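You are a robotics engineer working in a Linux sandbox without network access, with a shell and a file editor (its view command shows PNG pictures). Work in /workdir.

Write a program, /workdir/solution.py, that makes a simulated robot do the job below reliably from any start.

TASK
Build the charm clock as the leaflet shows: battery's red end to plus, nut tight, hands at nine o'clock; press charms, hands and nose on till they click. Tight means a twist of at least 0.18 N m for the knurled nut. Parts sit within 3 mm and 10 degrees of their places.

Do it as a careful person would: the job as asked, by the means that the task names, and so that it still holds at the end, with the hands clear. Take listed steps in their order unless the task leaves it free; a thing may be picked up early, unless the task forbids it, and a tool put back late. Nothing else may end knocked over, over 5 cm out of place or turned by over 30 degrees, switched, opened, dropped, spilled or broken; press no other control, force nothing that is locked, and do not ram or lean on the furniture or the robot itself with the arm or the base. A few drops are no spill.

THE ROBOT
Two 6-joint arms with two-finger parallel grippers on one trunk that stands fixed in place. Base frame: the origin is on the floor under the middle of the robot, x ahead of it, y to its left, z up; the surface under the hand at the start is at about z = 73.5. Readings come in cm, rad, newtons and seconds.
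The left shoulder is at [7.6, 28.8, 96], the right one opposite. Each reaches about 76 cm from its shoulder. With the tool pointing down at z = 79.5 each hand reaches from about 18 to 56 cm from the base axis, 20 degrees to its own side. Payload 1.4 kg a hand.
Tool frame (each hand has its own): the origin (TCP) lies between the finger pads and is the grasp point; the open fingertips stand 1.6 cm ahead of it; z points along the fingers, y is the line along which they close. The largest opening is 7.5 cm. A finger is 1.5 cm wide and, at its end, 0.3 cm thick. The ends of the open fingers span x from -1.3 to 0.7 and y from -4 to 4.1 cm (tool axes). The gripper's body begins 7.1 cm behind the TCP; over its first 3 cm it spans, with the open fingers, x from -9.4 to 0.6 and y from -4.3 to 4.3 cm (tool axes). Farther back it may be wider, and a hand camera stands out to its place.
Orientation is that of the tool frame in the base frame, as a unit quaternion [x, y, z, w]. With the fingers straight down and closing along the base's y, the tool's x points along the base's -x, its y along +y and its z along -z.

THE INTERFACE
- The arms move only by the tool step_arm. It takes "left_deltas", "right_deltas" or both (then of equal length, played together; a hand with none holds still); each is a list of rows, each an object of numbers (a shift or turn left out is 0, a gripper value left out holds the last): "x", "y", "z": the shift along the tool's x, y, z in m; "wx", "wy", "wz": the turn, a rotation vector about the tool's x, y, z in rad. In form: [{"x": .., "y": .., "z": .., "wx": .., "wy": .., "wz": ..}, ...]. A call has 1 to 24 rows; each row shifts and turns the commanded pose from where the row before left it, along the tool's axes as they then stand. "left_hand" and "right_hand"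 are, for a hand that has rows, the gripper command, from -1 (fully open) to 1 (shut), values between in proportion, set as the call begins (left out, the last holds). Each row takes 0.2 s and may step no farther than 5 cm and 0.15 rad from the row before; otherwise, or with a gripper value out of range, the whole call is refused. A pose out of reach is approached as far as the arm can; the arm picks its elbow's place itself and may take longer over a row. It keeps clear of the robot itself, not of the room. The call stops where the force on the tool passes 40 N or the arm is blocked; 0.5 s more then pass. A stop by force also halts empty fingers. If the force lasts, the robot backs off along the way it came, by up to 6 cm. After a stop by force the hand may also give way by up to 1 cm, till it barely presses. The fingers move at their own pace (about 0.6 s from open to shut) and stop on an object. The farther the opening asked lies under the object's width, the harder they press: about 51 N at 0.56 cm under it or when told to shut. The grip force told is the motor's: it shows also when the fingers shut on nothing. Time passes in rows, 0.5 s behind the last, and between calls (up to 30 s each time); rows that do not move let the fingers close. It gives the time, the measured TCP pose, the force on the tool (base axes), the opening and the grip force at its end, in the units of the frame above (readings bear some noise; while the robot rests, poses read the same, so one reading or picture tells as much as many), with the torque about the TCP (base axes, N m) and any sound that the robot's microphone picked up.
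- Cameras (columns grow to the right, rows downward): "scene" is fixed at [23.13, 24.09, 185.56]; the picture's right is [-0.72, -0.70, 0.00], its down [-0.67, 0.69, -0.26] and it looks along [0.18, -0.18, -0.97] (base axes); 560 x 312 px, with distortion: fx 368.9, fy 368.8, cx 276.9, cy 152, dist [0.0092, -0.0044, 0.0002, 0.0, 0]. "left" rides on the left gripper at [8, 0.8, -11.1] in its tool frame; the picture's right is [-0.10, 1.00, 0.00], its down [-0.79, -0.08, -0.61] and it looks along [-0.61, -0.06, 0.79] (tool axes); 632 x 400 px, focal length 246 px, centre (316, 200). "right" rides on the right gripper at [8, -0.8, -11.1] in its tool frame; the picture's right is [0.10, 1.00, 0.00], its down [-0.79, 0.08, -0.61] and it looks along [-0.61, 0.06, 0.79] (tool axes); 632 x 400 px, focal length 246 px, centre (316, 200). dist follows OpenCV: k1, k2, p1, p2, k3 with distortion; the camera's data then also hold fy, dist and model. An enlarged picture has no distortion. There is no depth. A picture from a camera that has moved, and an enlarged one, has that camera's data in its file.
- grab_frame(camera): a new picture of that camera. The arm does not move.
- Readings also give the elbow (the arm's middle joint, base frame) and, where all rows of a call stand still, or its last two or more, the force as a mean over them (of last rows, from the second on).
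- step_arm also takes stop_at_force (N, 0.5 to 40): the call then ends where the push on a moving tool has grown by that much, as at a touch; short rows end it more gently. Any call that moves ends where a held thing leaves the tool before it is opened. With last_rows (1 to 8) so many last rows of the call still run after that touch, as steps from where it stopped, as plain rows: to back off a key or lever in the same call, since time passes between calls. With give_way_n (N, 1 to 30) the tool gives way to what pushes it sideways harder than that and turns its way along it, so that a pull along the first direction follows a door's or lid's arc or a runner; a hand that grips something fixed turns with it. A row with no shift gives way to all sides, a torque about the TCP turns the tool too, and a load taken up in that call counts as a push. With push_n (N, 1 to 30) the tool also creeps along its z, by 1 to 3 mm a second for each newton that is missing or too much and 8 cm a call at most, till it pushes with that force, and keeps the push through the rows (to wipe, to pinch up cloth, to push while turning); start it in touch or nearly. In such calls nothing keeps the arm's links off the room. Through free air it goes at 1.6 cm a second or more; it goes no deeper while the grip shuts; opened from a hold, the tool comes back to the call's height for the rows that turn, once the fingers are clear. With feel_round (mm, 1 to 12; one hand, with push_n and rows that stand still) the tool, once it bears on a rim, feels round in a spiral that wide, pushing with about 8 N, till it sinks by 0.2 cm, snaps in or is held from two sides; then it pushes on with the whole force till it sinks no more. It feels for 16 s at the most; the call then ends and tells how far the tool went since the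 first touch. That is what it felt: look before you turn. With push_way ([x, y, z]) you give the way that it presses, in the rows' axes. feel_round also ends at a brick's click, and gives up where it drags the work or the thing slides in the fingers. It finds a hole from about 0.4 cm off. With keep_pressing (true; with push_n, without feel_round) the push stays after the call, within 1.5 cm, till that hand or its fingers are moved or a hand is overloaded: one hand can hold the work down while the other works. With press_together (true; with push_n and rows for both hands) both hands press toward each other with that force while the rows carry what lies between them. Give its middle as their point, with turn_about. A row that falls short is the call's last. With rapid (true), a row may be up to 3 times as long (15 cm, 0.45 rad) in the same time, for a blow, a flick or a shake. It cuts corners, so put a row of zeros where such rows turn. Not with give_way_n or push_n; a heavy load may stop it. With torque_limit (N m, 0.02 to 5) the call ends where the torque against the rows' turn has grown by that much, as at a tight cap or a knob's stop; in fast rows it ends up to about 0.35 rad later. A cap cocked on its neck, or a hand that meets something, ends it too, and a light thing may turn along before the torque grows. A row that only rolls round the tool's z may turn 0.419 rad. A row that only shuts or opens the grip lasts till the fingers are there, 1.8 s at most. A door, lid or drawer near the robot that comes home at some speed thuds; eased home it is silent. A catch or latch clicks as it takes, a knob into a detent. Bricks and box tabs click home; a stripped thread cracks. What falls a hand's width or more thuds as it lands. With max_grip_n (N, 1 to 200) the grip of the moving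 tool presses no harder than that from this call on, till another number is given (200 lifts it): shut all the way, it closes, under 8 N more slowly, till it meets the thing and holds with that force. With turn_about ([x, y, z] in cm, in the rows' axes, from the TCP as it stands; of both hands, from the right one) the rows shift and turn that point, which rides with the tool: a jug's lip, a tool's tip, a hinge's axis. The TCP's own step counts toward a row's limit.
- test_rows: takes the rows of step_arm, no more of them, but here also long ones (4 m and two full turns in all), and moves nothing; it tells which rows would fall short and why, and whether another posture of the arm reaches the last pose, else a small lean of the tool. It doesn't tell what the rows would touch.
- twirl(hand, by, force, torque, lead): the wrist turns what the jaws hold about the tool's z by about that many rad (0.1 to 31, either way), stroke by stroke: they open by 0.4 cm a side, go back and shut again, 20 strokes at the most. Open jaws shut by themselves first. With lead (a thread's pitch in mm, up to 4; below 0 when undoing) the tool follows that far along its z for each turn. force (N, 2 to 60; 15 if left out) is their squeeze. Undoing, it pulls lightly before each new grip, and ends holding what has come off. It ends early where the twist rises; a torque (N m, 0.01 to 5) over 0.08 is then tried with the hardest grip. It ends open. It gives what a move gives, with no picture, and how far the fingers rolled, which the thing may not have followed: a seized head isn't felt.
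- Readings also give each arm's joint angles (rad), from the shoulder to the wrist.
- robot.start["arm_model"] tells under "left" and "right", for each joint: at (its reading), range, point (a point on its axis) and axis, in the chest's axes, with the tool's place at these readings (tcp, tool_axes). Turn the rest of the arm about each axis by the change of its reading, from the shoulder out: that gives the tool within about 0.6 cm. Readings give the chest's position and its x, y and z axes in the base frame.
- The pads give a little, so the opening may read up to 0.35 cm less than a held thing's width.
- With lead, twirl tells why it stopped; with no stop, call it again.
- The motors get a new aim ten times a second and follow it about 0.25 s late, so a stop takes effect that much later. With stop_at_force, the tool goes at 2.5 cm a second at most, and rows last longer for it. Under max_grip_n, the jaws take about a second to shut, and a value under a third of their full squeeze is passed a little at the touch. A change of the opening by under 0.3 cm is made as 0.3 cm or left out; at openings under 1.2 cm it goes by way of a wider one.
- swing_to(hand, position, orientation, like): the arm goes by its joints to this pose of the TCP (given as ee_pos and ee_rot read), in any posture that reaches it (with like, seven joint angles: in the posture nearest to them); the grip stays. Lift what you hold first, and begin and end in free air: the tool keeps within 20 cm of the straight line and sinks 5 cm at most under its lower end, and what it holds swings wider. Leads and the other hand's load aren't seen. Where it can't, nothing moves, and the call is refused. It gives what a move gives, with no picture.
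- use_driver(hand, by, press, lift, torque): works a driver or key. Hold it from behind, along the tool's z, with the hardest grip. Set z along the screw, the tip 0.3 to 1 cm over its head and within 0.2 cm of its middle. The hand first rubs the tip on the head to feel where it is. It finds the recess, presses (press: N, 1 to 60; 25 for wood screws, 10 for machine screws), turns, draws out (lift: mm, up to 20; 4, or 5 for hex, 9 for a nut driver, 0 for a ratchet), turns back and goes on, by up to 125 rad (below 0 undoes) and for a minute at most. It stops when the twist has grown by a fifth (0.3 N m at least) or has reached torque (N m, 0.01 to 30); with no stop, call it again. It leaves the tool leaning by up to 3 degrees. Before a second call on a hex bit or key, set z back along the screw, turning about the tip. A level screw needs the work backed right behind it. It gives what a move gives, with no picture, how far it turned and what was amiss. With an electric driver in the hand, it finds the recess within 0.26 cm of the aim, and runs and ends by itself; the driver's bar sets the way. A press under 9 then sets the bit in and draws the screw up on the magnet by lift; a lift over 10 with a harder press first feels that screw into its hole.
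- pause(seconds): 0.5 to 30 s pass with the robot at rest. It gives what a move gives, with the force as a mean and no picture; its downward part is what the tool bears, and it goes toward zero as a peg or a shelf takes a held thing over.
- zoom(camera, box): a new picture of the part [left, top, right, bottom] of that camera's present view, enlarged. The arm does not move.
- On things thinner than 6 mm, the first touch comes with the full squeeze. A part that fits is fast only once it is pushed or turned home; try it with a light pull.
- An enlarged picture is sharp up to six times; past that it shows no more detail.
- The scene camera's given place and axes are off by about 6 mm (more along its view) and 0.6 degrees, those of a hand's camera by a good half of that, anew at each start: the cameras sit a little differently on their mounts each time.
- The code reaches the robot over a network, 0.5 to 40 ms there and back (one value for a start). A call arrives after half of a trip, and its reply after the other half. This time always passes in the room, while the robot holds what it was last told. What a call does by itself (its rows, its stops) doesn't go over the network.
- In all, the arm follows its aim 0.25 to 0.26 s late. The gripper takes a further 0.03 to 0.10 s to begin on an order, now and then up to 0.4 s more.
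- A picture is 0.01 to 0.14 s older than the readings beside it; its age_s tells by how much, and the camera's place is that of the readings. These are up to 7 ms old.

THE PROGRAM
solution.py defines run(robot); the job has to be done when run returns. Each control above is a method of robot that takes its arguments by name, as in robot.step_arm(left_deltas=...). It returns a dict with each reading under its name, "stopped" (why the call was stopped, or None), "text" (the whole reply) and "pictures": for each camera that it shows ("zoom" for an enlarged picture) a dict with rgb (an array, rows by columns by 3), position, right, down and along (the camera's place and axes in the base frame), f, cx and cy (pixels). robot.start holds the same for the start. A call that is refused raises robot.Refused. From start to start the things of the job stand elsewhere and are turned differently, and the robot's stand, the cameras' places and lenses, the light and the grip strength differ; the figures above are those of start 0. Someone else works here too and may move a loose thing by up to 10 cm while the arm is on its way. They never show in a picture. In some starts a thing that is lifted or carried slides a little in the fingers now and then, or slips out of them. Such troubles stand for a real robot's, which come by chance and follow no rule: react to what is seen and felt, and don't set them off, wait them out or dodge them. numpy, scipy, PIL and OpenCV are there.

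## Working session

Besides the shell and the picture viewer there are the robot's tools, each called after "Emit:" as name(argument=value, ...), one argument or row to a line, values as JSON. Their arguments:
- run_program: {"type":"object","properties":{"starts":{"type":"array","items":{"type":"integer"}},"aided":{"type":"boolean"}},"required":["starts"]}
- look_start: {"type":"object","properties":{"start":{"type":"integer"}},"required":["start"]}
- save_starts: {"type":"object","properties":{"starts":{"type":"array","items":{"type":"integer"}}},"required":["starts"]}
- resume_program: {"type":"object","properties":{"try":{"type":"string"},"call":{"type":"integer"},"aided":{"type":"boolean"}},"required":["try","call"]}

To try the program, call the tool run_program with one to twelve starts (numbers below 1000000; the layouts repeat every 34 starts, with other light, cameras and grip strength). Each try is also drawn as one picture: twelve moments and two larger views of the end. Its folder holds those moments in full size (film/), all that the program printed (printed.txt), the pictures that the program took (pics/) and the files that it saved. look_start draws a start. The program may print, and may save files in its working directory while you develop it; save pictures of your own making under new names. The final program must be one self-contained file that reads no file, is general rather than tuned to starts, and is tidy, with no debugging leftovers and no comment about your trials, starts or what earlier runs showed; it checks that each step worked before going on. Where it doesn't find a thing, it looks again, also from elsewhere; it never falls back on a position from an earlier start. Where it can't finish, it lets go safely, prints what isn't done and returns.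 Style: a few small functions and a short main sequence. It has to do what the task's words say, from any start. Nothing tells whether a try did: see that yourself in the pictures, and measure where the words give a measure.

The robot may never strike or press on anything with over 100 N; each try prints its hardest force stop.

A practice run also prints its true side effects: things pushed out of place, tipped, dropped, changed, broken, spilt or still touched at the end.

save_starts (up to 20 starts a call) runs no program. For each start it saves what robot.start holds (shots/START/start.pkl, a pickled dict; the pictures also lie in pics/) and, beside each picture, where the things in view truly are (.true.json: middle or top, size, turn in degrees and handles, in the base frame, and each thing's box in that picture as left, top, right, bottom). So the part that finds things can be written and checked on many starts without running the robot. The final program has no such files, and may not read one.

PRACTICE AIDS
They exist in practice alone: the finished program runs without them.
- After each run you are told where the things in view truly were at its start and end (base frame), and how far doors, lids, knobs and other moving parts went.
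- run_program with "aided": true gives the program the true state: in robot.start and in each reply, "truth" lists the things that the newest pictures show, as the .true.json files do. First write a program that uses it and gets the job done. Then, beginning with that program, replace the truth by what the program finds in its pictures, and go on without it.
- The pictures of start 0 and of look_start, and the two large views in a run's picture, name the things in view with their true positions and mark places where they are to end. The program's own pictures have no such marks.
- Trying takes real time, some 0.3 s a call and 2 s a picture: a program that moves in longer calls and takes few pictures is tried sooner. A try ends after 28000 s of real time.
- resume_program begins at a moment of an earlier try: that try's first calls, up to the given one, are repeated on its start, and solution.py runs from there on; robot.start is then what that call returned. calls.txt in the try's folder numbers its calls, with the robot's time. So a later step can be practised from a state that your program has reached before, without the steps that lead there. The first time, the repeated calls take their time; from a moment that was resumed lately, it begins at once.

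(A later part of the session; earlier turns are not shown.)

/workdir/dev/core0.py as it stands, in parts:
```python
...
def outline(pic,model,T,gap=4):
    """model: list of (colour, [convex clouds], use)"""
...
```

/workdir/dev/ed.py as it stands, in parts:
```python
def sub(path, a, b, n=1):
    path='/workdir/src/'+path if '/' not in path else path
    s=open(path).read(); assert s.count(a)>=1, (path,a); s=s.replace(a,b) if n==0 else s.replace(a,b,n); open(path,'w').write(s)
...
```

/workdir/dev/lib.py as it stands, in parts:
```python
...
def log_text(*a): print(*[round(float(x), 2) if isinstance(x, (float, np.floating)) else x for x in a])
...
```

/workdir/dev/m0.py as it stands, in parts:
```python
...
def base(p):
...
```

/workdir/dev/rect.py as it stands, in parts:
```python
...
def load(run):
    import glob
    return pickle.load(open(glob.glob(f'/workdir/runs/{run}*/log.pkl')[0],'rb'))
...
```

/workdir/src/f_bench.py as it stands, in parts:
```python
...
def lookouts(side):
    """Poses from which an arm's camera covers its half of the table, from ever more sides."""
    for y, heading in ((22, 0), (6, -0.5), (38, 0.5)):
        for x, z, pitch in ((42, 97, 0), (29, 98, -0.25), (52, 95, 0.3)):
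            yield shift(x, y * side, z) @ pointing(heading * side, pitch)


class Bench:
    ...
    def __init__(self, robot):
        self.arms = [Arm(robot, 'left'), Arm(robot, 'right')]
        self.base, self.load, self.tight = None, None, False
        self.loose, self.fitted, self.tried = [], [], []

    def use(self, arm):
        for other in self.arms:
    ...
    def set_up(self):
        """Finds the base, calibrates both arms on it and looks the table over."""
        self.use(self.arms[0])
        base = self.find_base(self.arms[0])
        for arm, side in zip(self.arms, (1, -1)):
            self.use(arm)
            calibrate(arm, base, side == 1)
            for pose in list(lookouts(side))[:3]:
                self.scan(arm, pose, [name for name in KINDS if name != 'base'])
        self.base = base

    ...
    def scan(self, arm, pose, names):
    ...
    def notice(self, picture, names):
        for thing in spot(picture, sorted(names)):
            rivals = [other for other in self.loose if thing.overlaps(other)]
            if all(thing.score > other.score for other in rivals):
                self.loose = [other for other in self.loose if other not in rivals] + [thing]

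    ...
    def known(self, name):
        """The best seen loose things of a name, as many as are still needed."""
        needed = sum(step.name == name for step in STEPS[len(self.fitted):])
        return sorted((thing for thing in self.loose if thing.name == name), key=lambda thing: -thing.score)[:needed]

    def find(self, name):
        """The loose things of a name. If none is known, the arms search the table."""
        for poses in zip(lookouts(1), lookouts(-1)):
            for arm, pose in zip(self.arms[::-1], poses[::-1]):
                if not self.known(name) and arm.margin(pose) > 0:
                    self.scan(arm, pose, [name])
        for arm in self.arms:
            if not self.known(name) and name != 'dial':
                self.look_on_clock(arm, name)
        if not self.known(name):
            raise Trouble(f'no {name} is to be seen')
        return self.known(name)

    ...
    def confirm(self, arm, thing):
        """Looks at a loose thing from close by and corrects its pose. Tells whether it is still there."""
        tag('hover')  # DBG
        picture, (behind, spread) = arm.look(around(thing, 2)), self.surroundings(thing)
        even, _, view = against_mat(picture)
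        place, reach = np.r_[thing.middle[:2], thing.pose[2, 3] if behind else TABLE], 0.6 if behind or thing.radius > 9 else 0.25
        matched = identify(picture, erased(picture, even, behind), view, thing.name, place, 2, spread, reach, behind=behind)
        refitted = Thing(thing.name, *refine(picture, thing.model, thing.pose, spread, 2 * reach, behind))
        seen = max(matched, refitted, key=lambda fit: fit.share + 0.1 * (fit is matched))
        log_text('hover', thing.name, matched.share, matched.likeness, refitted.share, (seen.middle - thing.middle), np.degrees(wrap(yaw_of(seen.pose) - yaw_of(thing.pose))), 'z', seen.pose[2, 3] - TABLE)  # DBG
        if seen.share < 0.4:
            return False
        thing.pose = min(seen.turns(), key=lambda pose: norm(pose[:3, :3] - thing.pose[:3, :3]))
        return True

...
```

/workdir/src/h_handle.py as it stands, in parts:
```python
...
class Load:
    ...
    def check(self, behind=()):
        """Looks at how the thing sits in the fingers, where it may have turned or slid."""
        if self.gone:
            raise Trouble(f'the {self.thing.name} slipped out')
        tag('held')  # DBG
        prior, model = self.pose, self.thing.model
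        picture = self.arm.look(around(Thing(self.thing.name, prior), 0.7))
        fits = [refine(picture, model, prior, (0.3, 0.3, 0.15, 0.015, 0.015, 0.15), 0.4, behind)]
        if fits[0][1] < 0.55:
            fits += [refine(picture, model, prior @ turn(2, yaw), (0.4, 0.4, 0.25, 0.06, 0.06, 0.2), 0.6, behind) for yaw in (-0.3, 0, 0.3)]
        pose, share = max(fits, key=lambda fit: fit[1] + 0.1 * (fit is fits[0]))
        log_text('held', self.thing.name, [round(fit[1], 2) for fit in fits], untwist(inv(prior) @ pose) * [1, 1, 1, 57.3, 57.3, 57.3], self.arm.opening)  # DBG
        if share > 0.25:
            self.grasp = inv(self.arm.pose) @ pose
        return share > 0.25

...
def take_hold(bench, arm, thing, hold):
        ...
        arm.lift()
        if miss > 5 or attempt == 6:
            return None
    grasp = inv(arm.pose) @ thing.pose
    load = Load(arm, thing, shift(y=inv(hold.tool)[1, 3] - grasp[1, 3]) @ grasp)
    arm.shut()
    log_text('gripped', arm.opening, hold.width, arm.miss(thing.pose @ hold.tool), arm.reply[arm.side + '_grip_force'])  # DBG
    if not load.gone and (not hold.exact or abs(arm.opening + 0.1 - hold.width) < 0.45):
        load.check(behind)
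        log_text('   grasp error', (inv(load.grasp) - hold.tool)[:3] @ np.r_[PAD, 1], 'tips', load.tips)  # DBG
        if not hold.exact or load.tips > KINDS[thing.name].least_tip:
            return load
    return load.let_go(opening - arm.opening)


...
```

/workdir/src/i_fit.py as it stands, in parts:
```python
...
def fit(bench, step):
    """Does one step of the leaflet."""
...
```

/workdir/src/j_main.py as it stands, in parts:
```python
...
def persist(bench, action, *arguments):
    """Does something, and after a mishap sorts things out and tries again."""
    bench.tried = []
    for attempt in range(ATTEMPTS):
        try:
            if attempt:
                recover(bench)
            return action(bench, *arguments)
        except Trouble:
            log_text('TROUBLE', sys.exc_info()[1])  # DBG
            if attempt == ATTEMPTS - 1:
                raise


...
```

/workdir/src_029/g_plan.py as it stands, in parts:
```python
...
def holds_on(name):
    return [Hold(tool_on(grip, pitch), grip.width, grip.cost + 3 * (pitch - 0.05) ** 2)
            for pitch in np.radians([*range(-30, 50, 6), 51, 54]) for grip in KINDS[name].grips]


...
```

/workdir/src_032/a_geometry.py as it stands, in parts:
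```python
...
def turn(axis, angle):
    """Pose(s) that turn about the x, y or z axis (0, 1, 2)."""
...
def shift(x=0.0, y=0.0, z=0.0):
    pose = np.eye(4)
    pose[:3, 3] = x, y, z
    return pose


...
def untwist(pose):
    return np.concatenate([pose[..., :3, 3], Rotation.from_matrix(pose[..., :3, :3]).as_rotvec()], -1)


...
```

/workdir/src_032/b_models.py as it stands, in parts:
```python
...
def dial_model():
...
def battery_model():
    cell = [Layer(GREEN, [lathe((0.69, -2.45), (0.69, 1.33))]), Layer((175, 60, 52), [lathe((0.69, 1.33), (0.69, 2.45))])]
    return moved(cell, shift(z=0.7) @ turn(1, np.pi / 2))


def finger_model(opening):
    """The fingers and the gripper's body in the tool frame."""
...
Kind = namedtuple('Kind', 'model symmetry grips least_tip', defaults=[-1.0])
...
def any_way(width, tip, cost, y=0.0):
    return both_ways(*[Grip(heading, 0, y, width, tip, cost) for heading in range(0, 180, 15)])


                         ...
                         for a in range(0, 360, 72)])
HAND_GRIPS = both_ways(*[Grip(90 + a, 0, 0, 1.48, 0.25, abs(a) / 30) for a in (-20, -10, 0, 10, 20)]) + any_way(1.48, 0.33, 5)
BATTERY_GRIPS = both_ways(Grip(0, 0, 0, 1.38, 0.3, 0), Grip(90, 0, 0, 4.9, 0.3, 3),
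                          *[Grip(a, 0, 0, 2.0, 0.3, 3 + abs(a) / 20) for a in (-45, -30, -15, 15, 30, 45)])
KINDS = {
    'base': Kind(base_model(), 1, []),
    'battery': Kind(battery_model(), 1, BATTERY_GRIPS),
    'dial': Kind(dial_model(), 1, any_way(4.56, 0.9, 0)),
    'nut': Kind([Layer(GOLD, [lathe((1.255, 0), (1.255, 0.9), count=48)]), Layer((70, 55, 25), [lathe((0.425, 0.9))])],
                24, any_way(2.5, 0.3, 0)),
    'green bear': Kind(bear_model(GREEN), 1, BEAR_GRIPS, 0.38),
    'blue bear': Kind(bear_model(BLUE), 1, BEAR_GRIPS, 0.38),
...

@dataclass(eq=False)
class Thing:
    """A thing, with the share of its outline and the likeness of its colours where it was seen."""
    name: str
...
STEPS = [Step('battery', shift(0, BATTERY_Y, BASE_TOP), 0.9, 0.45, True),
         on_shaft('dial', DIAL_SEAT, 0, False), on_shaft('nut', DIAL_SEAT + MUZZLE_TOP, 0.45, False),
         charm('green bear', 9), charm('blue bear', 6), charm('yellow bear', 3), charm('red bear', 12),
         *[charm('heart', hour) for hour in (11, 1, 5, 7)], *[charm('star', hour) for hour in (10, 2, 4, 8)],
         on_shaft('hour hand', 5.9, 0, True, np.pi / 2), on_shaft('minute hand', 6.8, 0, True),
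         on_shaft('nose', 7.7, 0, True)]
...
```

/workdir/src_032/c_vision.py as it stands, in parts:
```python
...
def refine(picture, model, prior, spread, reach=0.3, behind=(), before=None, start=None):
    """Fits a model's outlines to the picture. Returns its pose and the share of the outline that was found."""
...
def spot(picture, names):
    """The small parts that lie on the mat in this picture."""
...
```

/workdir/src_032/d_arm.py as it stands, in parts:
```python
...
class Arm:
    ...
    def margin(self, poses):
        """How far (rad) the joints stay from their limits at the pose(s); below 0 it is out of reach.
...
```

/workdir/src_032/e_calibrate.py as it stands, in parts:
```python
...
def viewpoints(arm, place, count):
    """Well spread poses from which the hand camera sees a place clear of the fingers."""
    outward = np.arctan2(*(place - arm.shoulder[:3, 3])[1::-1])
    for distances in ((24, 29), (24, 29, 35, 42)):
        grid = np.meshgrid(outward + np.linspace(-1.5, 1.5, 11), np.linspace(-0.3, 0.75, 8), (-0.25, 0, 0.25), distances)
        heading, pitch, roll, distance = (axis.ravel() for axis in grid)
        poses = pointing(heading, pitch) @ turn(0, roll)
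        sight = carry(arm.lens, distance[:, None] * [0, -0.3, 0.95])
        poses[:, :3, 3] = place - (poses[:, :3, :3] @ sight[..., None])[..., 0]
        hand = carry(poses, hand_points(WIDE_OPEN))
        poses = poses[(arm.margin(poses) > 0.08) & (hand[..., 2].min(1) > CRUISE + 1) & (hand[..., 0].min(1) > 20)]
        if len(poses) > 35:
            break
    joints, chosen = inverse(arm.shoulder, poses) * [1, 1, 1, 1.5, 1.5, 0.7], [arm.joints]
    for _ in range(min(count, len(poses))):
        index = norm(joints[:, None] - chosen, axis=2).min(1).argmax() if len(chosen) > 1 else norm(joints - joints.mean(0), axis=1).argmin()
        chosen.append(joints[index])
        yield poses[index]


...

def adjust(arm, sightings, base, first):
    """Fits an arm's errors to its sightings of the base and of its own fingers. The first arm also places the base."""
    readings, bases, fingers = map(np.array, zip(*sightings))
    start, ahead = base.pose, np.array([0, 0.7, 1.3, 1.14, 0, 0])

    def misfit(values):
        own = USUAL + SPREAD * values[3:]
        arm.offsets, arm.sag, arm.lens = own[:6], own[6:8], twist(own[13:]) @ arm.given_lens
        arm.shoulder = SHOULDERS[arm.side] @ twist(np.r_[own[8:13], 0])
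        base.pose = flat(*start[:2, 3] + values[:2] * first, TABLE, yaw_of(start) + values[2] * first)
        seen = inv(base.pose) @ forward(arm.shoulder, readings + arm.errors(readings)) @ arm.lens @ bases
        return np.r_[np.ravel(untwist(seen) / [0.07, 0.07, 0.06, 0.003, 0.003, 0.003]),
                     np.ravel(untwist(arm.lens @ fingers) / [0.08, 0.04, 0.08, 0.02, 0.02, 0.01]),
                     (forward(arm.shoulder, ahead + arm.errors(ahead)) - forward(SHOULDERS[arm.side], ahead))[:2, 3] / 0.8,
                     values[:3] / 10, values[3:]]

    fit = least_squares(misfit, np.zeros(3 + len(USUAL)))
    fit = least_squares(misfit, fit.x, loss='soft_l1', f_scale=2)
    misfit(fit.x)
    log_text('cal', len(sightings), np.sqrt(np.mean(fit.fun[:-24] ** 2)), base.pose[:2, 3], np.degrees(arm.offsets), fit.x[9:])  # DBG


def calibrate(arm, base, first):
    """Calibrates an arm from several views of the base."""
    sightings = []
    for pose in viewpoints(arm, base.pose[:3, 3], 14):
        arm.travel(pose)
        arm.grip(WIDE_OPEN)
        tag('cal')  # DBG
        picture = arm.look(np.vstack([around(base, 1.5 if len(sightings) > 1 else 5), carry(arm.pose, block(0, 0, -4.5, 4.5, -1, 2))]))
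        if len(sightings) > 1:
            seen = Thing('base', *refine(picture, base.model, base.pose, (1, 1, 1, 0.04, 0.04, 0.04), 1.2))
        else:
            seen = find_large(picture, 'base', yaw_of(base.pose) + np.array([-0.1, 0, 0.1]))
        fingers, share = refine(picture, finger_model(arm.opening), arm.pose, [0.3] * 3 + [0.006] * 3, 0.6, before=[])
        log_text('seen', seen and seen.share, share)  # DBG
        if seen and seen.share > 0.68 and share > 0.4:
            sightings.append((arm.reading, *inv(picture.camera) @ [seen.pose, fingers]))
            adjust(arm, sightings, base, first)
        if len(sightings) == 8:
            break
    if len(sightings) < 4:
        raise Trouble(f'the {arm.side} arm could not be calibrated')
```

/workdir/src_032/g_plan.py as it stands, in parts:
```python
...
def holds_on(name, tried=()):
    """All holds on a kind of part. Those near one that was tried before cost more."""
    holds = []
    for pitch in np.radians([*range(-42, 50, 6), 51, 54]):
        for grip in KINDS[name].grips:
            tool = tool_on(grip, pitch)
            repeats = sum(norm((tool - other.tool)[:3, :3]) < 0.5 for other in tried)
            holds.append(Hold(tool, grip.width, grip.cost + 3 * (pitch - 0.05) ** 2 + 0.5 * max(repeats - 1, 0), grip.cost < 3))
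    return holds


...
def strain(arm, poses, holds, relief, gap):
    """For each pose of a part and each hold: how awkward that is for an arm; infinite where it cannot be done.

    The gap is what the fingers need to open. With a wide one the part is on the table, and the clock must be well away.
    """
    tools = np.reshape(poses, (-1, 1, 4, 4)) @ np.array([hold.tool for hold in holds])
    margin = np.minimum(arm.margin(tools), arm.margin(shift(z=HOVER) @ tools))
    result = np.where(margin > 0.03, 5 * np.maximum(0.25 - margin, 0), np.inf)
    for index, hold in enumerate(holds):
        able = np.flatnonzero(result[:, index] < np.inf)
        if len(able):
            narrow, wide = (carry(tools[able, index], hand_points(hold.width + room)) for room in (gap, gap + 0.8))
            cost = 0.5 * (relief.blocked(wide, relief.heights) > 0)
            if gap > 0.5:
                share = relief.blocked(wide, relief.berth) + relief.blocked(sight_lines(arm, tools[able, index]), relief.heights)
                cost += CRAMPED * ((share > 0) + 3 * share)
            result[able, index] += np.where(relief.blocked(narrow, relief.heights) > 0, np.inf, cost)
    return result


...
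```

```bash
cd /workdir; cat > /tmp/e3.py <<'E'
import sys; sys.path.insert(0,'/workdir/dev')
from ed import *
# (a) calibration
sub('e_calibrate.py',"(arm.margin(poses) > 0.08)","(arm.margin(poses) > 0.14)")
sub('e_calibrate.py','''    """Fits an arm's errors to its sightings of the base and of its own fingers. The first arm also places the base."""''',
'''    """Fits an arm's errors to its sightings of the base and of its own fingers. Returns each sighting's misfit.

    The first arm also places the base.
    """''')
sub('e_calibrate.py',"""        return np.r_[np.ravel(untwist(seen) / [0.07, 0.07, 0.06, 0.003, 0.003, 0.003]),
                     np.ravel(untwist(arm.lens @ fingers) / [0.08, 0.04, 0.08, 0.02, 0.02, 0.01]),
""","""        return np.r_[np.ravel(np.c_[untwist(seen) / [0.07, 0.07, 0.06, 0.003, 0.003, 0.003],
                                    untwist(arm.lens @ fingers) / [0.08, 0.04, 0.08, 0.02, 0.02, 0.01]]),
""")
sub('e_calibrate.py',"""    misfit(fit.x)
    log_text('cal', len(sightings), np.sqrt(np.mean(fit.fun[:-24] ** 2)), base.pose[:2, 3], np.degrees(arm.offsets), fit.x[9:])  # DBG
""","""    log_text('cal', len(sightings), np.sqrt(np.mean(fit.fun[:-24] ** 2)), base.pose[:2, 3], np.degrees(arm.offsets), fit.x[9:])  # DBG
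    return norm(misfit(fit.x)[:12 * len(sightings)].reshape(-1, 12), axis=1)


def find_fingers(arm, picture):
    \"\"\"Where a picture shows the fingers, and the share of their outline.\"\"\"
    fits = []
    for step in np.vstack([np.zeros(3), np.eye(3), -np.eye(3)]):
        start = arm.pose @ shift(*0.6 * step)
        fits.append(refine(picture, finger_model(arm.opening), arm.pose, [0.3] * 3 + [0.006] * 3, 0.6, before=[], start=start))
        if fits[-1][1] > 0.8:
            break
    return max(fits, key=lambda fit: fit[1])
""")
sub('e_calibrate.py',"fingers, share = refine(picture, finger_model(arm.opening), arm.pose, [0.3] * 3 + [0.006] * 3, 0.6, before=[])","fingers, share = find_fingers(arm, picture)")
sub('e_calibrate.py',"share > 0.4:","share > 0.65:")
sub('e_calibrate.py',"""            adjust(arm, sightings, base, first)
        if len""","""            misfits = adjust(arm, sightings, base, first)
            if len(sightings) > 5 and misfits.max() > 5:
                log_text('OUTLIER', misfits)  # DBG
                del sightings[misfits.argmax()]
                adjust(arm, sightings, base, first)
        if len""")
sub('e_calibrate.py',"if len(sightings) < 4:","if len(sightings) < 5:")
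# (b) knowledge
sub('f_bench.py',"""            if all(thing.score > other.score for other in rivals):
""","""            if all(thing.score > other.score or self.surplus(thing.name) < 0 < self.surplus(other.name) for other in rivals):
""")
sub('f_bench.py','''        """The best seen loose things of a name, as many as are still needed."""
        needed = sum(step.name == name for step in STEPS[len(self.fitted):])
        return sorted((thing for thing in self.loose if thing.name == name), key=lambda thing: -thing.score)[:needed]
''','''        """The best seen loose things of a name, as many as are still needed."""
        things = sorted((thing for thing in self.loose if thing.name == name), key=lambda thing: -thing.score)
        return things[:len(things) - self.surplus(name)]

    def surplus(self, name):
        """How many more things of a name seem to lie about than are still needed."""
        return sum(thing.name == name for thing in self.loose) - sum(step.name == name for step in STEPS[len(self.fitted):])
''')
sub('f_bench.py',"""        for poses in zip(lookouts(1), lookouts(-1)):
            for arm, pose in zip(self.arms[::-1], poses[::-1]):
                if not self.known(name) and arm.margin(pose) > 0:
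""","""        for poses in zip(lookouts(-1), lookouts(1)):
            for arm, pose in zip(self.arms[::-1], poses):
                pose = shift(*self.dice.uniform([-3, -6, -3], [3, 6, 0])) @ pose
                if not self.known(name) and arm.margin(pose) > 0:
""")
sub('f_bench.py',"        self.loose, self.fitted, self.tried = [], [], []\n","        self.loose, self.fitted, self.tried = [], [], []\n        self.dice = np.random.default_rng(0)\n")
sub('f_bench.py',"""        if seen.share < 0.4:
            return False
""","""        others = [] if seen.share > 0.7 or behind else filter(seen.overlaps, spot(picture, SMALL_PARTS))
        others = [other for other in others if other.name != thing.name and other.share > seen.share + 0.2]
        self.loose += others
        if others: log_text('MISTAKEN', others[0].name, others[0].share)  # DBG
        if others or seen.share < 0.4:
            return False
""")
sub('f_bench.py',"self.scan(arm, pose, [name for name in KINDS if name != 'base'])","self.scan(arm, pose, ['dial', *SMALL_PARTS])")
sub('b_models.py',"""

@dataclass(eq=False)""","""SMALL_PARTS = list(KINDS)[2:]


@dataclass(eq=False)""")
sub('b_models.py',"""    'battery': Kind(battery_model(), 1, BATTERY_GRIPS),
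    'dial': Kind(dial_model(), 1, any_way(4.56, 0.9, 0)),
""","""    'dial': Kind(dial_model(), 1, any_way(4.56, 0.9, 0)),
    'battery': Kind(battery_model(), 1, BATTERY_GRIPS),
""")
# (c) planning
sub('g_plan.py',"5 * np.maximum(0.25 - margin, 0), np.inf)","np.interp(margin, [0.03, 0.13, 0.25], [4, 0.6, 0]), np.inf)")
sub('g_plan.py',"range(-42, 50, 6)","range(-30, 50, 6)")
sub('b_models.py',"any_way(1.48, 0.33, 5)","any_way(1.48, 0.33, 3)")
sub('j_main.py',"""            log_text('TROUBLE', sys.exc_info()[1])  # DBG
""","""            log_text('TROUBLE', sys.exc_info()[1])  # DBG
            bench.tried += bench.tried[-1:]
""")
# (d) in-hand check
sub('h_handle.py',"""            fits += [refine(picture, model, prior @ turn(2, yaw), (0.4, 0.4, 0.25, 0.06, 0.06, 0.2), 0.6, behind) for yaw in (-0.3, 0, 0.3)]
""","""            guesses = [shift(*slide * self.arm.pose[:3, 0]) @ prior @ turn(2, yaw) for slide in (0, -0.5, 0.5) for yaw in (0, -0.3, 0.3)]
            fits += [refine(picture, model, guess, (0.4, 0.4, 0.25, 0.06, 0.06, 0.2), 0.5, behind) for guess in guesses]
""")
sub('h_handle.py',"""        load.check(behind)
        log_text('   grasp""","""        seen = load.check(behind)
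        log_text('   grasp""")
sub('h_handle.py',"if not hold.exact or load.tips > KINDS[thing.name].least_tip:","if not hold.exact or seen and load.tips > KINDS[thing.name].least_tip:")
# (e) tips
sub('b_models.py',"0.56, 0","0.6, 0",0)
sub('b_models.py',"GRIPS, 0.38)","GRIPS, 0.43)",0)
E
python /tmp/e3.py; diff src_032/b_models.py src/b_models.py
```

```text
90c90
<             Layer(BLACK, pair(prism(oval(0.56, 0.56, 3.6, 3.0), face)), False),
---
>             Layer(BLACK, pair(prism(oval(0.6, 0.56, 3.6, 3.0), face)), False),
159,162c159,162
< BEAR_GRIPS = both_ways(Grip(90, 0, 0.1, 3.17, 0.56, 0), Grip(0, 0, -0.1, 2.4, 0.56, 0.5)) + any_way(3.3, 0.3, 4)
< HEART_GRIPS = both_ways(Grip(135, 0.28, 0.04, 2.4, 0.56, 0), Grip(45, -0.28, 0.04, 2.4, 0.56, 0),
<                         Grip(90, 0, 0.4, 2.8, 0.56, 0.7)) + any_way(2.7, 0.3, 4, 0.1)
< STAR_GRIPS = both_ways(*[Grip(90 + a, -0.46 * np.sin(np.radians(a)), 0.46 * np.cos(np.radians(a)), 2.85, 0.56, 0)
---
> BEAR_GRIPS = both_ways(Grip(90, 0, 0.1, 3.17, 0.6, 0), Grip(0, 0, -0.1, 2.4, 0.6, 0.5)) + any_way(3.3, 0.3, 4)
> HEART_GRIPS = both_ways(Grip(135, 0.28, 0.04, 2.4, 0.6, 0), Grip(45, -0.28, 0.04, 2.4, 0.6, 0),
>                         Grip(90, 0, 0.4, 2.8, 0.6, 0.7)) + any_way(2.7, 0.3, 4, 0.1)
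> STAR_GRIPS = both_ways(*[Grip(90 + a, -0.46 * np.sin(np.radians(a)), 0.46 * np.cos(np.radians(a)), 2.85, 0.6, 0)
164c164
< HAND_GRIPS = both_ways(*[Grip(90 + a, 0, 0, 1.48, 0.25, abs(a) / 30) for a in (-20, -10, 0, 10, 20)]) + any_way(1.48, 0.33, 5)
---
> HAND_GRIPS = both_ways(*[Grip(90 + a, 0, 0, 1.48, 0.25, abs(a) / 30) for a in (-20, -10, 0, 10, 20)]) + any_way(1.48, 0.33, 3)
169d168
<     'battery': Kind(battery_model(), 1, BATTERY_GRIPS),
170a170
>     'battery': Kind(battery_model(), 1, BATTERY_GRIPS),
173,178c173,178
<     'green bear': Kind(bear_model(GREEN), 1, BEAR_GRIPS, 0.38),
<     'blue bear': Kind(bear_model(BLUE), 1, BEAR_GRIPS, 0.38),
<     'yellow bear': Kind(bear_model(YELLOW), 1, BEAR_GRIPS, 0.38),
<     'red bear': Kind(bear_model(RED), 1, BEAR_GRIPS, 0.38),
<     'heart': Kind(heart_model(), 1, HEART_GRIPS, 0.38),
<     'star': Kind(star_model(), 5, STAR_GRIPS, 0.38),
---
>     'green bear': Kind(bear_model(GREEN), 1, BEAR_GRIPS, 0.43),
>     'blue bear': Kind(bear_model(BLUE), 1, BEAR_GRIPS, 0.43),
>     'yellow bear': Kind(bear_model(YELLOW), 1, BEAR_GRIPS, 0.43),
>     'red bear': Kind(bear_model(RED), 1, BEAR_GRIPS, 0.43),
>     'heart': Kind(heart_model(), 1, HEART_GRIPS, 0.43),
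>     'star': Kind(star_model(), 5, STAR_GRIPS, 0.43),
182a183
> SMALL_PARTS = list(KINDS)[2:]
```

```bash
cd /workdir; wc -l src/*; cat src/a_geometry* src/b_models*
```

```text
   78 src/a_geometry.py
  248 src/b_models.py
  262 src/c_vision.py
  233 src/d_arm.py
  106 src/e_calibrate.py
  224 src/f_bench.py
   94 src/g_plan.py
  179 src/h_handle.py
  155 src/i_fit.py
   53 src/j_main.py
 1632 total
"""Builds the charm clock in the leaflet's order: battery, dial, nut, bears, hearts, stars, hands, nose.

Parts are found by matching solid models to the pictures. Each arm calibrates itself on the clock's base,
and every fit is steered by the hand camera. Lengths are in cm, poses are 4 x 4 matrices in the base frame.
"""
from collections import namedtuple
from dataclasses import dataclass

import cv2
import numpy as np
from numpy.linalg import inv, norm
from scipy import ndimage
from scipy.optimize import least_squares
from scipy.spatial.transform import Rotation

TABLE = 73.5


class Trouble(Exception):
    """A step did not work out."""


# ---------------------------------------------------------------- geometry

def turn(axis, angle):
    """Pose(s) that turn about the x, y or z axis (0, 1, 2)."""
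    angle = np.asarray(angle, float)
    pose = np.tile(np.eye(4), angle.shape + (1, 1))
    i, j = (axis + 1) % 3, (axis + 2) % 3
    pose[..., i, i] = pose[..., j, j] = np.cos(angle)
    pose[..., j, i], pose[..., i, j] = np.sin(angle), -np.sin(angle)
    return pose


def shift(x=0.0, y=0.0, z=0.0):
    pose = np.eye(4)
    pose[:3, 3] = x, y, z
    return pose


def flat(x, y, z, yaw):
    return shift(x, y, z) @ turn(2, yaw)


def twist(six):
    """The pose for a shift and a rotation vector."""
    pose = shift(*six[:3])
    pose[:3, :3] = Rotation.from_rotvec(six[3:]).as_matrix()
    return pose


def untwist(pose):
    return np.concatenate([pose[..., :3, 3], Rotation.from_matrix(pose[..., :3, :3]).as_rotvec()], -1)


def carry(pose, points):
    """Points moved by one pose, or by each of many."""
    if pose.ndim == 2:
        return np.asarray(points) @ pose[:3, :3].T + pose[:3, 3]
    return np.asarray(points) @ pose[..., :3, :3].swapaxes(-1, -2) + pose[..., None, :3, 3]


def yaw_of(pose):
    return np.arctan2(pose[1, 0] - pose[0, 1], pose[0, 0] + pose[1, 1])


def lean_of(pose):
    return np.arccos(np.clip(pose[2, 2], -1, 1))


def wrap(angle, period=2 * np.pi):
    return (angle + period / 2) % period - period / 2


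def apart(a, b):
    return norm(a[:2, 3] - b[:2, 3])


# ---------------------------------------------------------------- solid models
# A model is a list of layers, painted in order. A layer is a union of convex point clouds of one colour.

Layer = namedtuple('Layer', 'colour pieces traced', defaults=[True])

MAT, WOOD, TAN, BLACK = (150, 175, 150), (206, 174, 119), (248, 220, 155), (59, 58, 54)
GOLD, WHITE, ROSE, IRIS = (192, 157, 66), (258, 260, 234), (278, 196, 198), (100, 160, 212)
RED, GREEN, BLUE, YELLOW, PINK = (215, 45, 65), (80, 152, 85), (56, 128, 207), (245, 215, 70), (240, 165, 192)
BASE_TOP, DIAL_SEAT, DIAL_FACE, MUZZLE_TOP, RIM_HEIGHT = 1.14, 3.06, 0.6, 1.69, 0.28
SHAFT = ((0.394, 5.56), (0.304, 6.35), (0.217, 7.35), (0.141, 8.22))
BATTERY_Y, RING = -5.58, 8.3
# Sections through a finger: tool z, least and greatest x, thickness.
FINGER = np.array([[1.6, -0.39, 0.49, 0.24], [1.48, -0.75, 0.615, 0.275], [-1.15, -2.67, 0.615, 0.75], [-5.2, -5.45, 0.615, 2.44]])


def oval(a, b=None, x=0.0, y=0.0, power=1.0, count=32):
    angle = np.arange(count) * 2 * np.pi / count
    unit = np.c_[np.cos(angle), np.sin(angle)]
    return np.sign(unit) * abs(unit) ** power * [a, b or a] + [x, y]


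def prism(outline, *heights):
    return np.vstack([np.c_[outline, np.full(len(outline), z)] for z in heights])


def block(x0, x1, y0, y1, *heights):
    return prism([[x0, y0], [x1, y0], [x1, y1], [x0, y1]], *heights)


def lathe(*profile, x=0.0, y=0.0, count=32):
    return np.vstack([prism(oval(r, r, x, y, count=count), z) for r, z in profile])


def bevelled(outline, low, high, bevel):
    outline = np.asarray(outline, float)
    along = np.roll(outline, -1, 0) - np.roll(outline, 1, 0)
    outward = along[:, ::-1] * [1, -1] / norm(along, axis=1, keepdims=True) * bevel
    return np.vstack([prism(outline - (1 - np.cos(a)) * outward, low + bevel * (1 - np.sin(a)), high - bevel * (1 - np.sin(a)))
                      for a in np.radians([0, 25, 50, 90])])


def mirrored(half):
    return np.vstack([half, np.multiply(half[::-1], [-1, 1])])


def pair(piece):
    return [piece, piece * [-1, 1, 1]]


def moved(model, pose):
    return [layer._replace(pieces=[carry(pose, piece) for piece in layer.pieces]) for layer in model]


def points_of(model):
    return np.vstack([piece for layer in model for piece in layer.pieces])


def shaft_model(low):
    lows = [low] + [top for _, top in SHAFT]
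    colours = ((163, 140, 66), (150, 148, 128), (163, 140, 66), (137, 135, 110))
    return [Layer(colour, [lathe((r, max(z, low)), (r, top))])
            for colour, z, (r, top) in zip(colours, lows, SHAFT) if top > low]


def base_model():
    top, y = BASE_TOP, BATTERY_Y
    corners = np.vstack([oval(0.3, 0.3, i, j, count=12) for i in (-2.49, 2.49) for j in (-2.49, 2.49)])
    black = [bevelled(cv2.convexHull(corners.astype(np.float32))[:, 0], top, DIAL_SEAT, 0.29)]
    black += pair(lathe((0.78, top), (0.78, DIAL_SEAT), x=3.6, y=3.0))
    black += pair(lathe((0.48, top), (0.48, 3.78), (0.29, 3.97), x=3.6, y=3.0))
    black += pair(block(2.63, 2.91, y - 1.06, y + 1.06, top, 2.0))
    for side in (-1, 1):
        black += pair(block(1.32, 2.91, y + side * 0.78, y + side * 1.06, top, 2.0))
    posts = [lathe((0.6, top), (0.6, DIAL_SEAT), x=i, y=j) for i in (-5.9, 5.9) for j in (-5.9, 5.9)]
    minus, plus = pair(block(-4.21, -3.36, y - 0.09, y + 0.09, top))
    return [Layer(WOOD, [lathe((9.37, 0), (9.37, top), count=96)]),
            Layer((191, 80, 62), [plus, block(3.69, 3.88, y - 0.42, y + 0.42, top)]), Layer(BLACK, [minus]),
            Layer(WOOD, posts, False), Layer(BLACK, black)] + shaft_model(DIAL_SEAT)


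def dial_model():
    face, disc = DIAL_FACE, oval(10.56, count=120)
    brow = pair(prism([[0, 0], [10.2, 2.8], [9.9, 5.6], [5.7, 9.7], [4.0, 9.8]], 0, face))
    ears = pair(prism(oval(2.6, 2.6, 8.05, 8.05), 0, face))
    return [Layer(TAN, [prism(np.vstack([disc[55:], disc[:6]]), 0, face), prism(disc[23:38], 0, face)]),
            Layer(TAN, brow + ears + [prism(np.vstack([disc[23:38] * 0.99, [[-8, 0], [8, 0]]]), face)], False),
            Layer(ROSE, pair(prism(oval(1.3, 1.3, 8.49, 8.49), face)) + pair(prism(oval(1.11, 0.81, 4.4, -1.6), face))),
            Layer(WHITE, pair(prism(oval(1.41, 1.11, 3.6, 3.0), face))),
            Layer(IRIS, pair(prism(oval(0.85, 0.85, 3.6, 3.0), face))),
            Layer(BLACK, pair(prism(oval(0.6, 0.56, 3.6, 3.0), face)), False),
            Layer(WHITE, [lathe((2.28, face), (2.28, MUZZLE_TOP), count=64)]),
            Layer(BLACK, [lathe((0.43, MUZZLE_TOP))])]


def bear_model(colour):
    head = mirrored([[0.02, -1.22], [0.42, -1.21], [0.84, -1.12], [1.2, -0.94], [1.46, -0.69], [1.57, -0.39],
                     [1.615, -0.08], [1.56, 0.21], [1.46, 0.52], [1.23, 0.79], [0.87, 0.98], [0.42, 1.04], [0.02, 1.07]])
    top = 1.11
    body = [bevelled(head, 0, top, 0.125)] + pair(bevelled(oval(0.46, 0.52, 1.153, 0.868, count=24), 0, top, 0.125))
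    spots = pair(prism(oval(0.217, 0.217, 1.197, 1.012), top)) + pair(prism(oval(0.28, 0.237, 1.062, -0.46), top))
    return [Layer(colour, body), Layer((245, 215, 220), spots),
            Layer(WHITE, pair(prism(oval(0.386, 0.266, 0.686, 0.175), top))),
            Layer(IRIS, pair(prism(oval(0.17, 0.25, 0.686, 0.175), top)), False)]


def heart_model():
    half = [[-0.03, -1.27], [0.09, -1.26], [0.31, -1.12], [0.64, -0.78], [0.96, -0.47], [1.19, -0.2], [1.32, 0.04],
            [1.4, 0.325], [1.38, 0.64], [1.21, 0.91], [0.95, 1.1], [0.625, 1.105], [0.355, 0.98], [0.145, 0.83],
            [0.045, 0.6], [-0.4, -0.1], [-0.3, -0.9]]
    return [Layer(PINK, pair(bevelled(half, 0, 1.11, 0.125)))]


def star_model():
    flanks = [[0.45, 0], [0.405, 0.8], [0.126, 1.38], [0.044, 1.472], [0.01, 1.502]], [[0.5, 0], [0.589, 0.6], [0.317, 0.95]]
    rays = [bevelled(mirrored(flank), 0, 1.085, 0.1) for flank in flanks]
    return [Layer(GOLD, [carry(turn(2, k * 2 * np.pi / 5), ray) for k in range(5) for ray in rays])]


def hand_model(colour, length, half_width, hole):
    blade = mirrored([[half_width, 0.3], [half_width, length - 0.77], [0.001, length]])
    return [Layer(colour, [prism(blade, 0.035, 0.18), lathe((0.742, 0), (0.742, 0.8))]),
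            Layer(tuple(np.multiply(colour, 0.4)), [lathe((hole, 0.8))], False)]


def nose_model():
    angle = np.radians(np.arange(0, 91, 15))
    return [Layer((75, 48, 42), [lathe((0.89, 0), *zip(0.42 + 0.47 * np.cos(angle), 0.94 + 0.4 * np.sin(angle)))])]


def battery_model():
    cell = [Layer(GREEN, [lathe((0.69, -2.45), (0.69, 1.33))]), Layer((175, 60, 52), [lathe((0.69, 1.33), (0.69, 2.45))])]
    return moved(cell, shift(z=0.7) @ turn(1, np.pi / 2))


def finger_model(opening):
    """The fingers and the gripper's body in the tool frame."""
    def slab(*levels):
        return np.vstack([block(x0, x1, opening / 2, opening / 2 + thick, z) for z, x0, x1, thick in levels])
    tip, root = slab(*FINGER[:3]), slab(*FINGER[2:])
    return [Layer(BLACK, [tip, tip * [1, -1, 1], root, root * [1, -1, 1]]),
            Layer(BLACK, [block(-9.4, 1.0, -6.5, 6.5, -6.6, -11)], False)]


# A grip: the heading across the jaws and its middle in the part's frame, the width there, the fingertips' height,
# and a cost (from 3 up it only serves to fetch the part).
Grip = namedtuple('Grip', 'heading x y width tip cost')
# A kind of part. Charms have a least height for the fingertips, which must stay above the rims on the dial.
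Kind = namedtuple('Kind', 'model symmetry grips least_tip', defaults=[-1.0])


def both_ways(*grips):
    return [grip._replace(heading=np.radians(grip.heading + half)) for grip in grips for half in (0, 180)]


def any_way(width, tip, cost, y=0.0):
    return both_ways(*[Grip(heading, 0, y, width, tip, cost) for heading in range(0, 180, 15)])


BEAR_GRIPS = both_ways(Grip(90, 0, 0.1, 3.17, 0.6, 0), Grip(0, 0, -0.1, 2.4, 0.6, 0.5)) + any_way(3.3, 0.3, 4)
HEART_GRIPS = both_ways(Grip(135, 0.28, 0.04, 2.4, 0.6, 0), Grip(45, -0.28, 0.04, 2.4, 0.6, 0),
                        Grip(90, 0, 0.4, 2.8, 0.6, 0.7)) + any_way(2.7, 0.3, 4, 0.1)
STAR_GRIPS = both_ways(*[Grip(90 + a, -0.46 * np.sin(np.radians(a)), 0.46 * np.cos(np.radians(a)), 2.85, 0.6, 0)
                         for a in range(0, 360, 72)])
HAND_GRIPS = both_ways(*[Grip(90 + a, 0, 0, 1.48, 0.25, abs(a) / 30) for a in (-20, -10, 0, 10, 20)]) + any_way(1.48, 0.33, 3)
BATTERY_GRIPS = both_ways(Grip(0, 0, 0, 1.38, 0.3, 0), Grip(90, 0, 0, 4.9, 0.3, 3),
                          *[Grip(a, 0, 0, 2.0, 0.3, 3 + abs(a) / 20) for a in (-45, -30, -15, 15, 30, 45)])
KINDS = {
    'base': Kind(base_model(), 1, []),
    'dial': Kind(dial_model(), 1, any_way(4.56, 0.9, 0)),
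    'battery': Kind(battery_model(), 1, BATTERY_GRIPS),
    'nut': Kind([Layer(GOLD, [lathe((1.255, 0), (1.255, 0.9), count=48)]), Layer((70, 55, 25), [lathe((0.425, 0.9))])],
                24, any_way(2.5, 0.3, 0)),
    'green bear': Kind(bear_model(GREEN), 1, BEAR_GRIPS, 0.43),
    'blue bear': Kind(bear_model(BLUE), 1, BEAR_GRIPS, 0.43),
    'yellow bear': Kind(bear_model(YELLOW), 1, BEAR_GRIPS, 0.43),
    'red bear': Kind(bear_model(RED), 1, BEAR_GRIPS, 0.43),
    'heart': Kind(heart_model(), 1, HEART_GRIPS, 0.43),
    'star': Kind(star_model(), 5, STAR_GRIPS, 0.43),
    'hour hand': Kind(hand_model((54, 53, 50), 4.19, 0.395, 0.31), 1, HAND_GRIPS),
    'minute hand': Kind(hand_model((66, 118, 195), 6.15, 0.274, 0.23), 1, HAND_GRIPS),
    'nose': Kind(nose_model(), 24, any_way(1.74, 0.35, 0)),
}
SMALL_PARTS = list(KINDS)[2:]


@dataclass(eq=False)
class Thing:
    """A thing, with the share of its outline and the likeness of its colours where it was seen."""
    name: str
    pose: np.ndarray
    share: float = 0.0
    likeness: float = 0.0

    @property
    def score(self):
        return self.share + self.likeness

    @property
    def model(self):
        return KINDS[self.name].model

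    @property
    def layers(self):
        return moved(self.model, self.pose)

    @property
    def middle(self):
        points = points_of(self.model)
        return carry(self.pose, (points.min(0) + points.max(0)) / 2)

    @property
    def radius(self):
        return norm(points_of(self.model)[:, :2], axis=1).max()

    def overlaps(self, other):
        return norm((self.middle - other.middle)[:2]) < 2.2

    def turns(self):
        """The poses in which it looks the same as now."""
        symmetry = KINDS[self.name].symmetry
        return self.pose @ turn(2, np.arange(symmetry) * 2 * np.pi / symmetry)


# ---------------------------------------------------------------- the leaflet

# A step: the part, its place on the base, how far above that it may first touch and where it rests unpressed,
# whether it has to click, and from how far aside it still finds its way in.
Step = namedtuple('Step', 'name place entry rest clicks slack', defaults=[0.8])


def charm(name, hour):
    angle = hour * np.pi / 6
    return Step(name, shift(RING * np.sin(angle), RING * np.cos(angle), DIAL_SEAT + DIAL_FACE), RIM_HEIGHT, 0, True, 0.19)


def on_shaft(name, height, rest, clicks, yaw=0.0):
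    return Step(name, flat(0, 0, height, yaw), SHAFT[-1][1] - height, rest, clicks)


STEPS = [Step('battery', shift(0, BATTERY_Y, BASE_TOP), 0.9, 0.45, True),
         on_shaft('dial', DIAL_SEAT, 0, False), on_shaft('nut', DIAL_SEAT + MUZZLE_TOP, 0.45, False),
         charm('green bear', 9), charm('blue bear', 6), charm('yellow bear', 3), charm('red bear', 12),
         *[charm('heart', hour) for hour in (11, 1, 5, 7)], *[charm('star', hour) for hour in (10, 2, 4, 8)],
         on_shaft('hour hand', 5.9, 0, True, np.pi / 2), on_shaft('minute hand', 6.8, 0, True),
         on_shaft('nose', 7.7, 0, True)]
FINISHED = [layer for step in STEPS for layer in Thing(step.name, step.place).layers]
```

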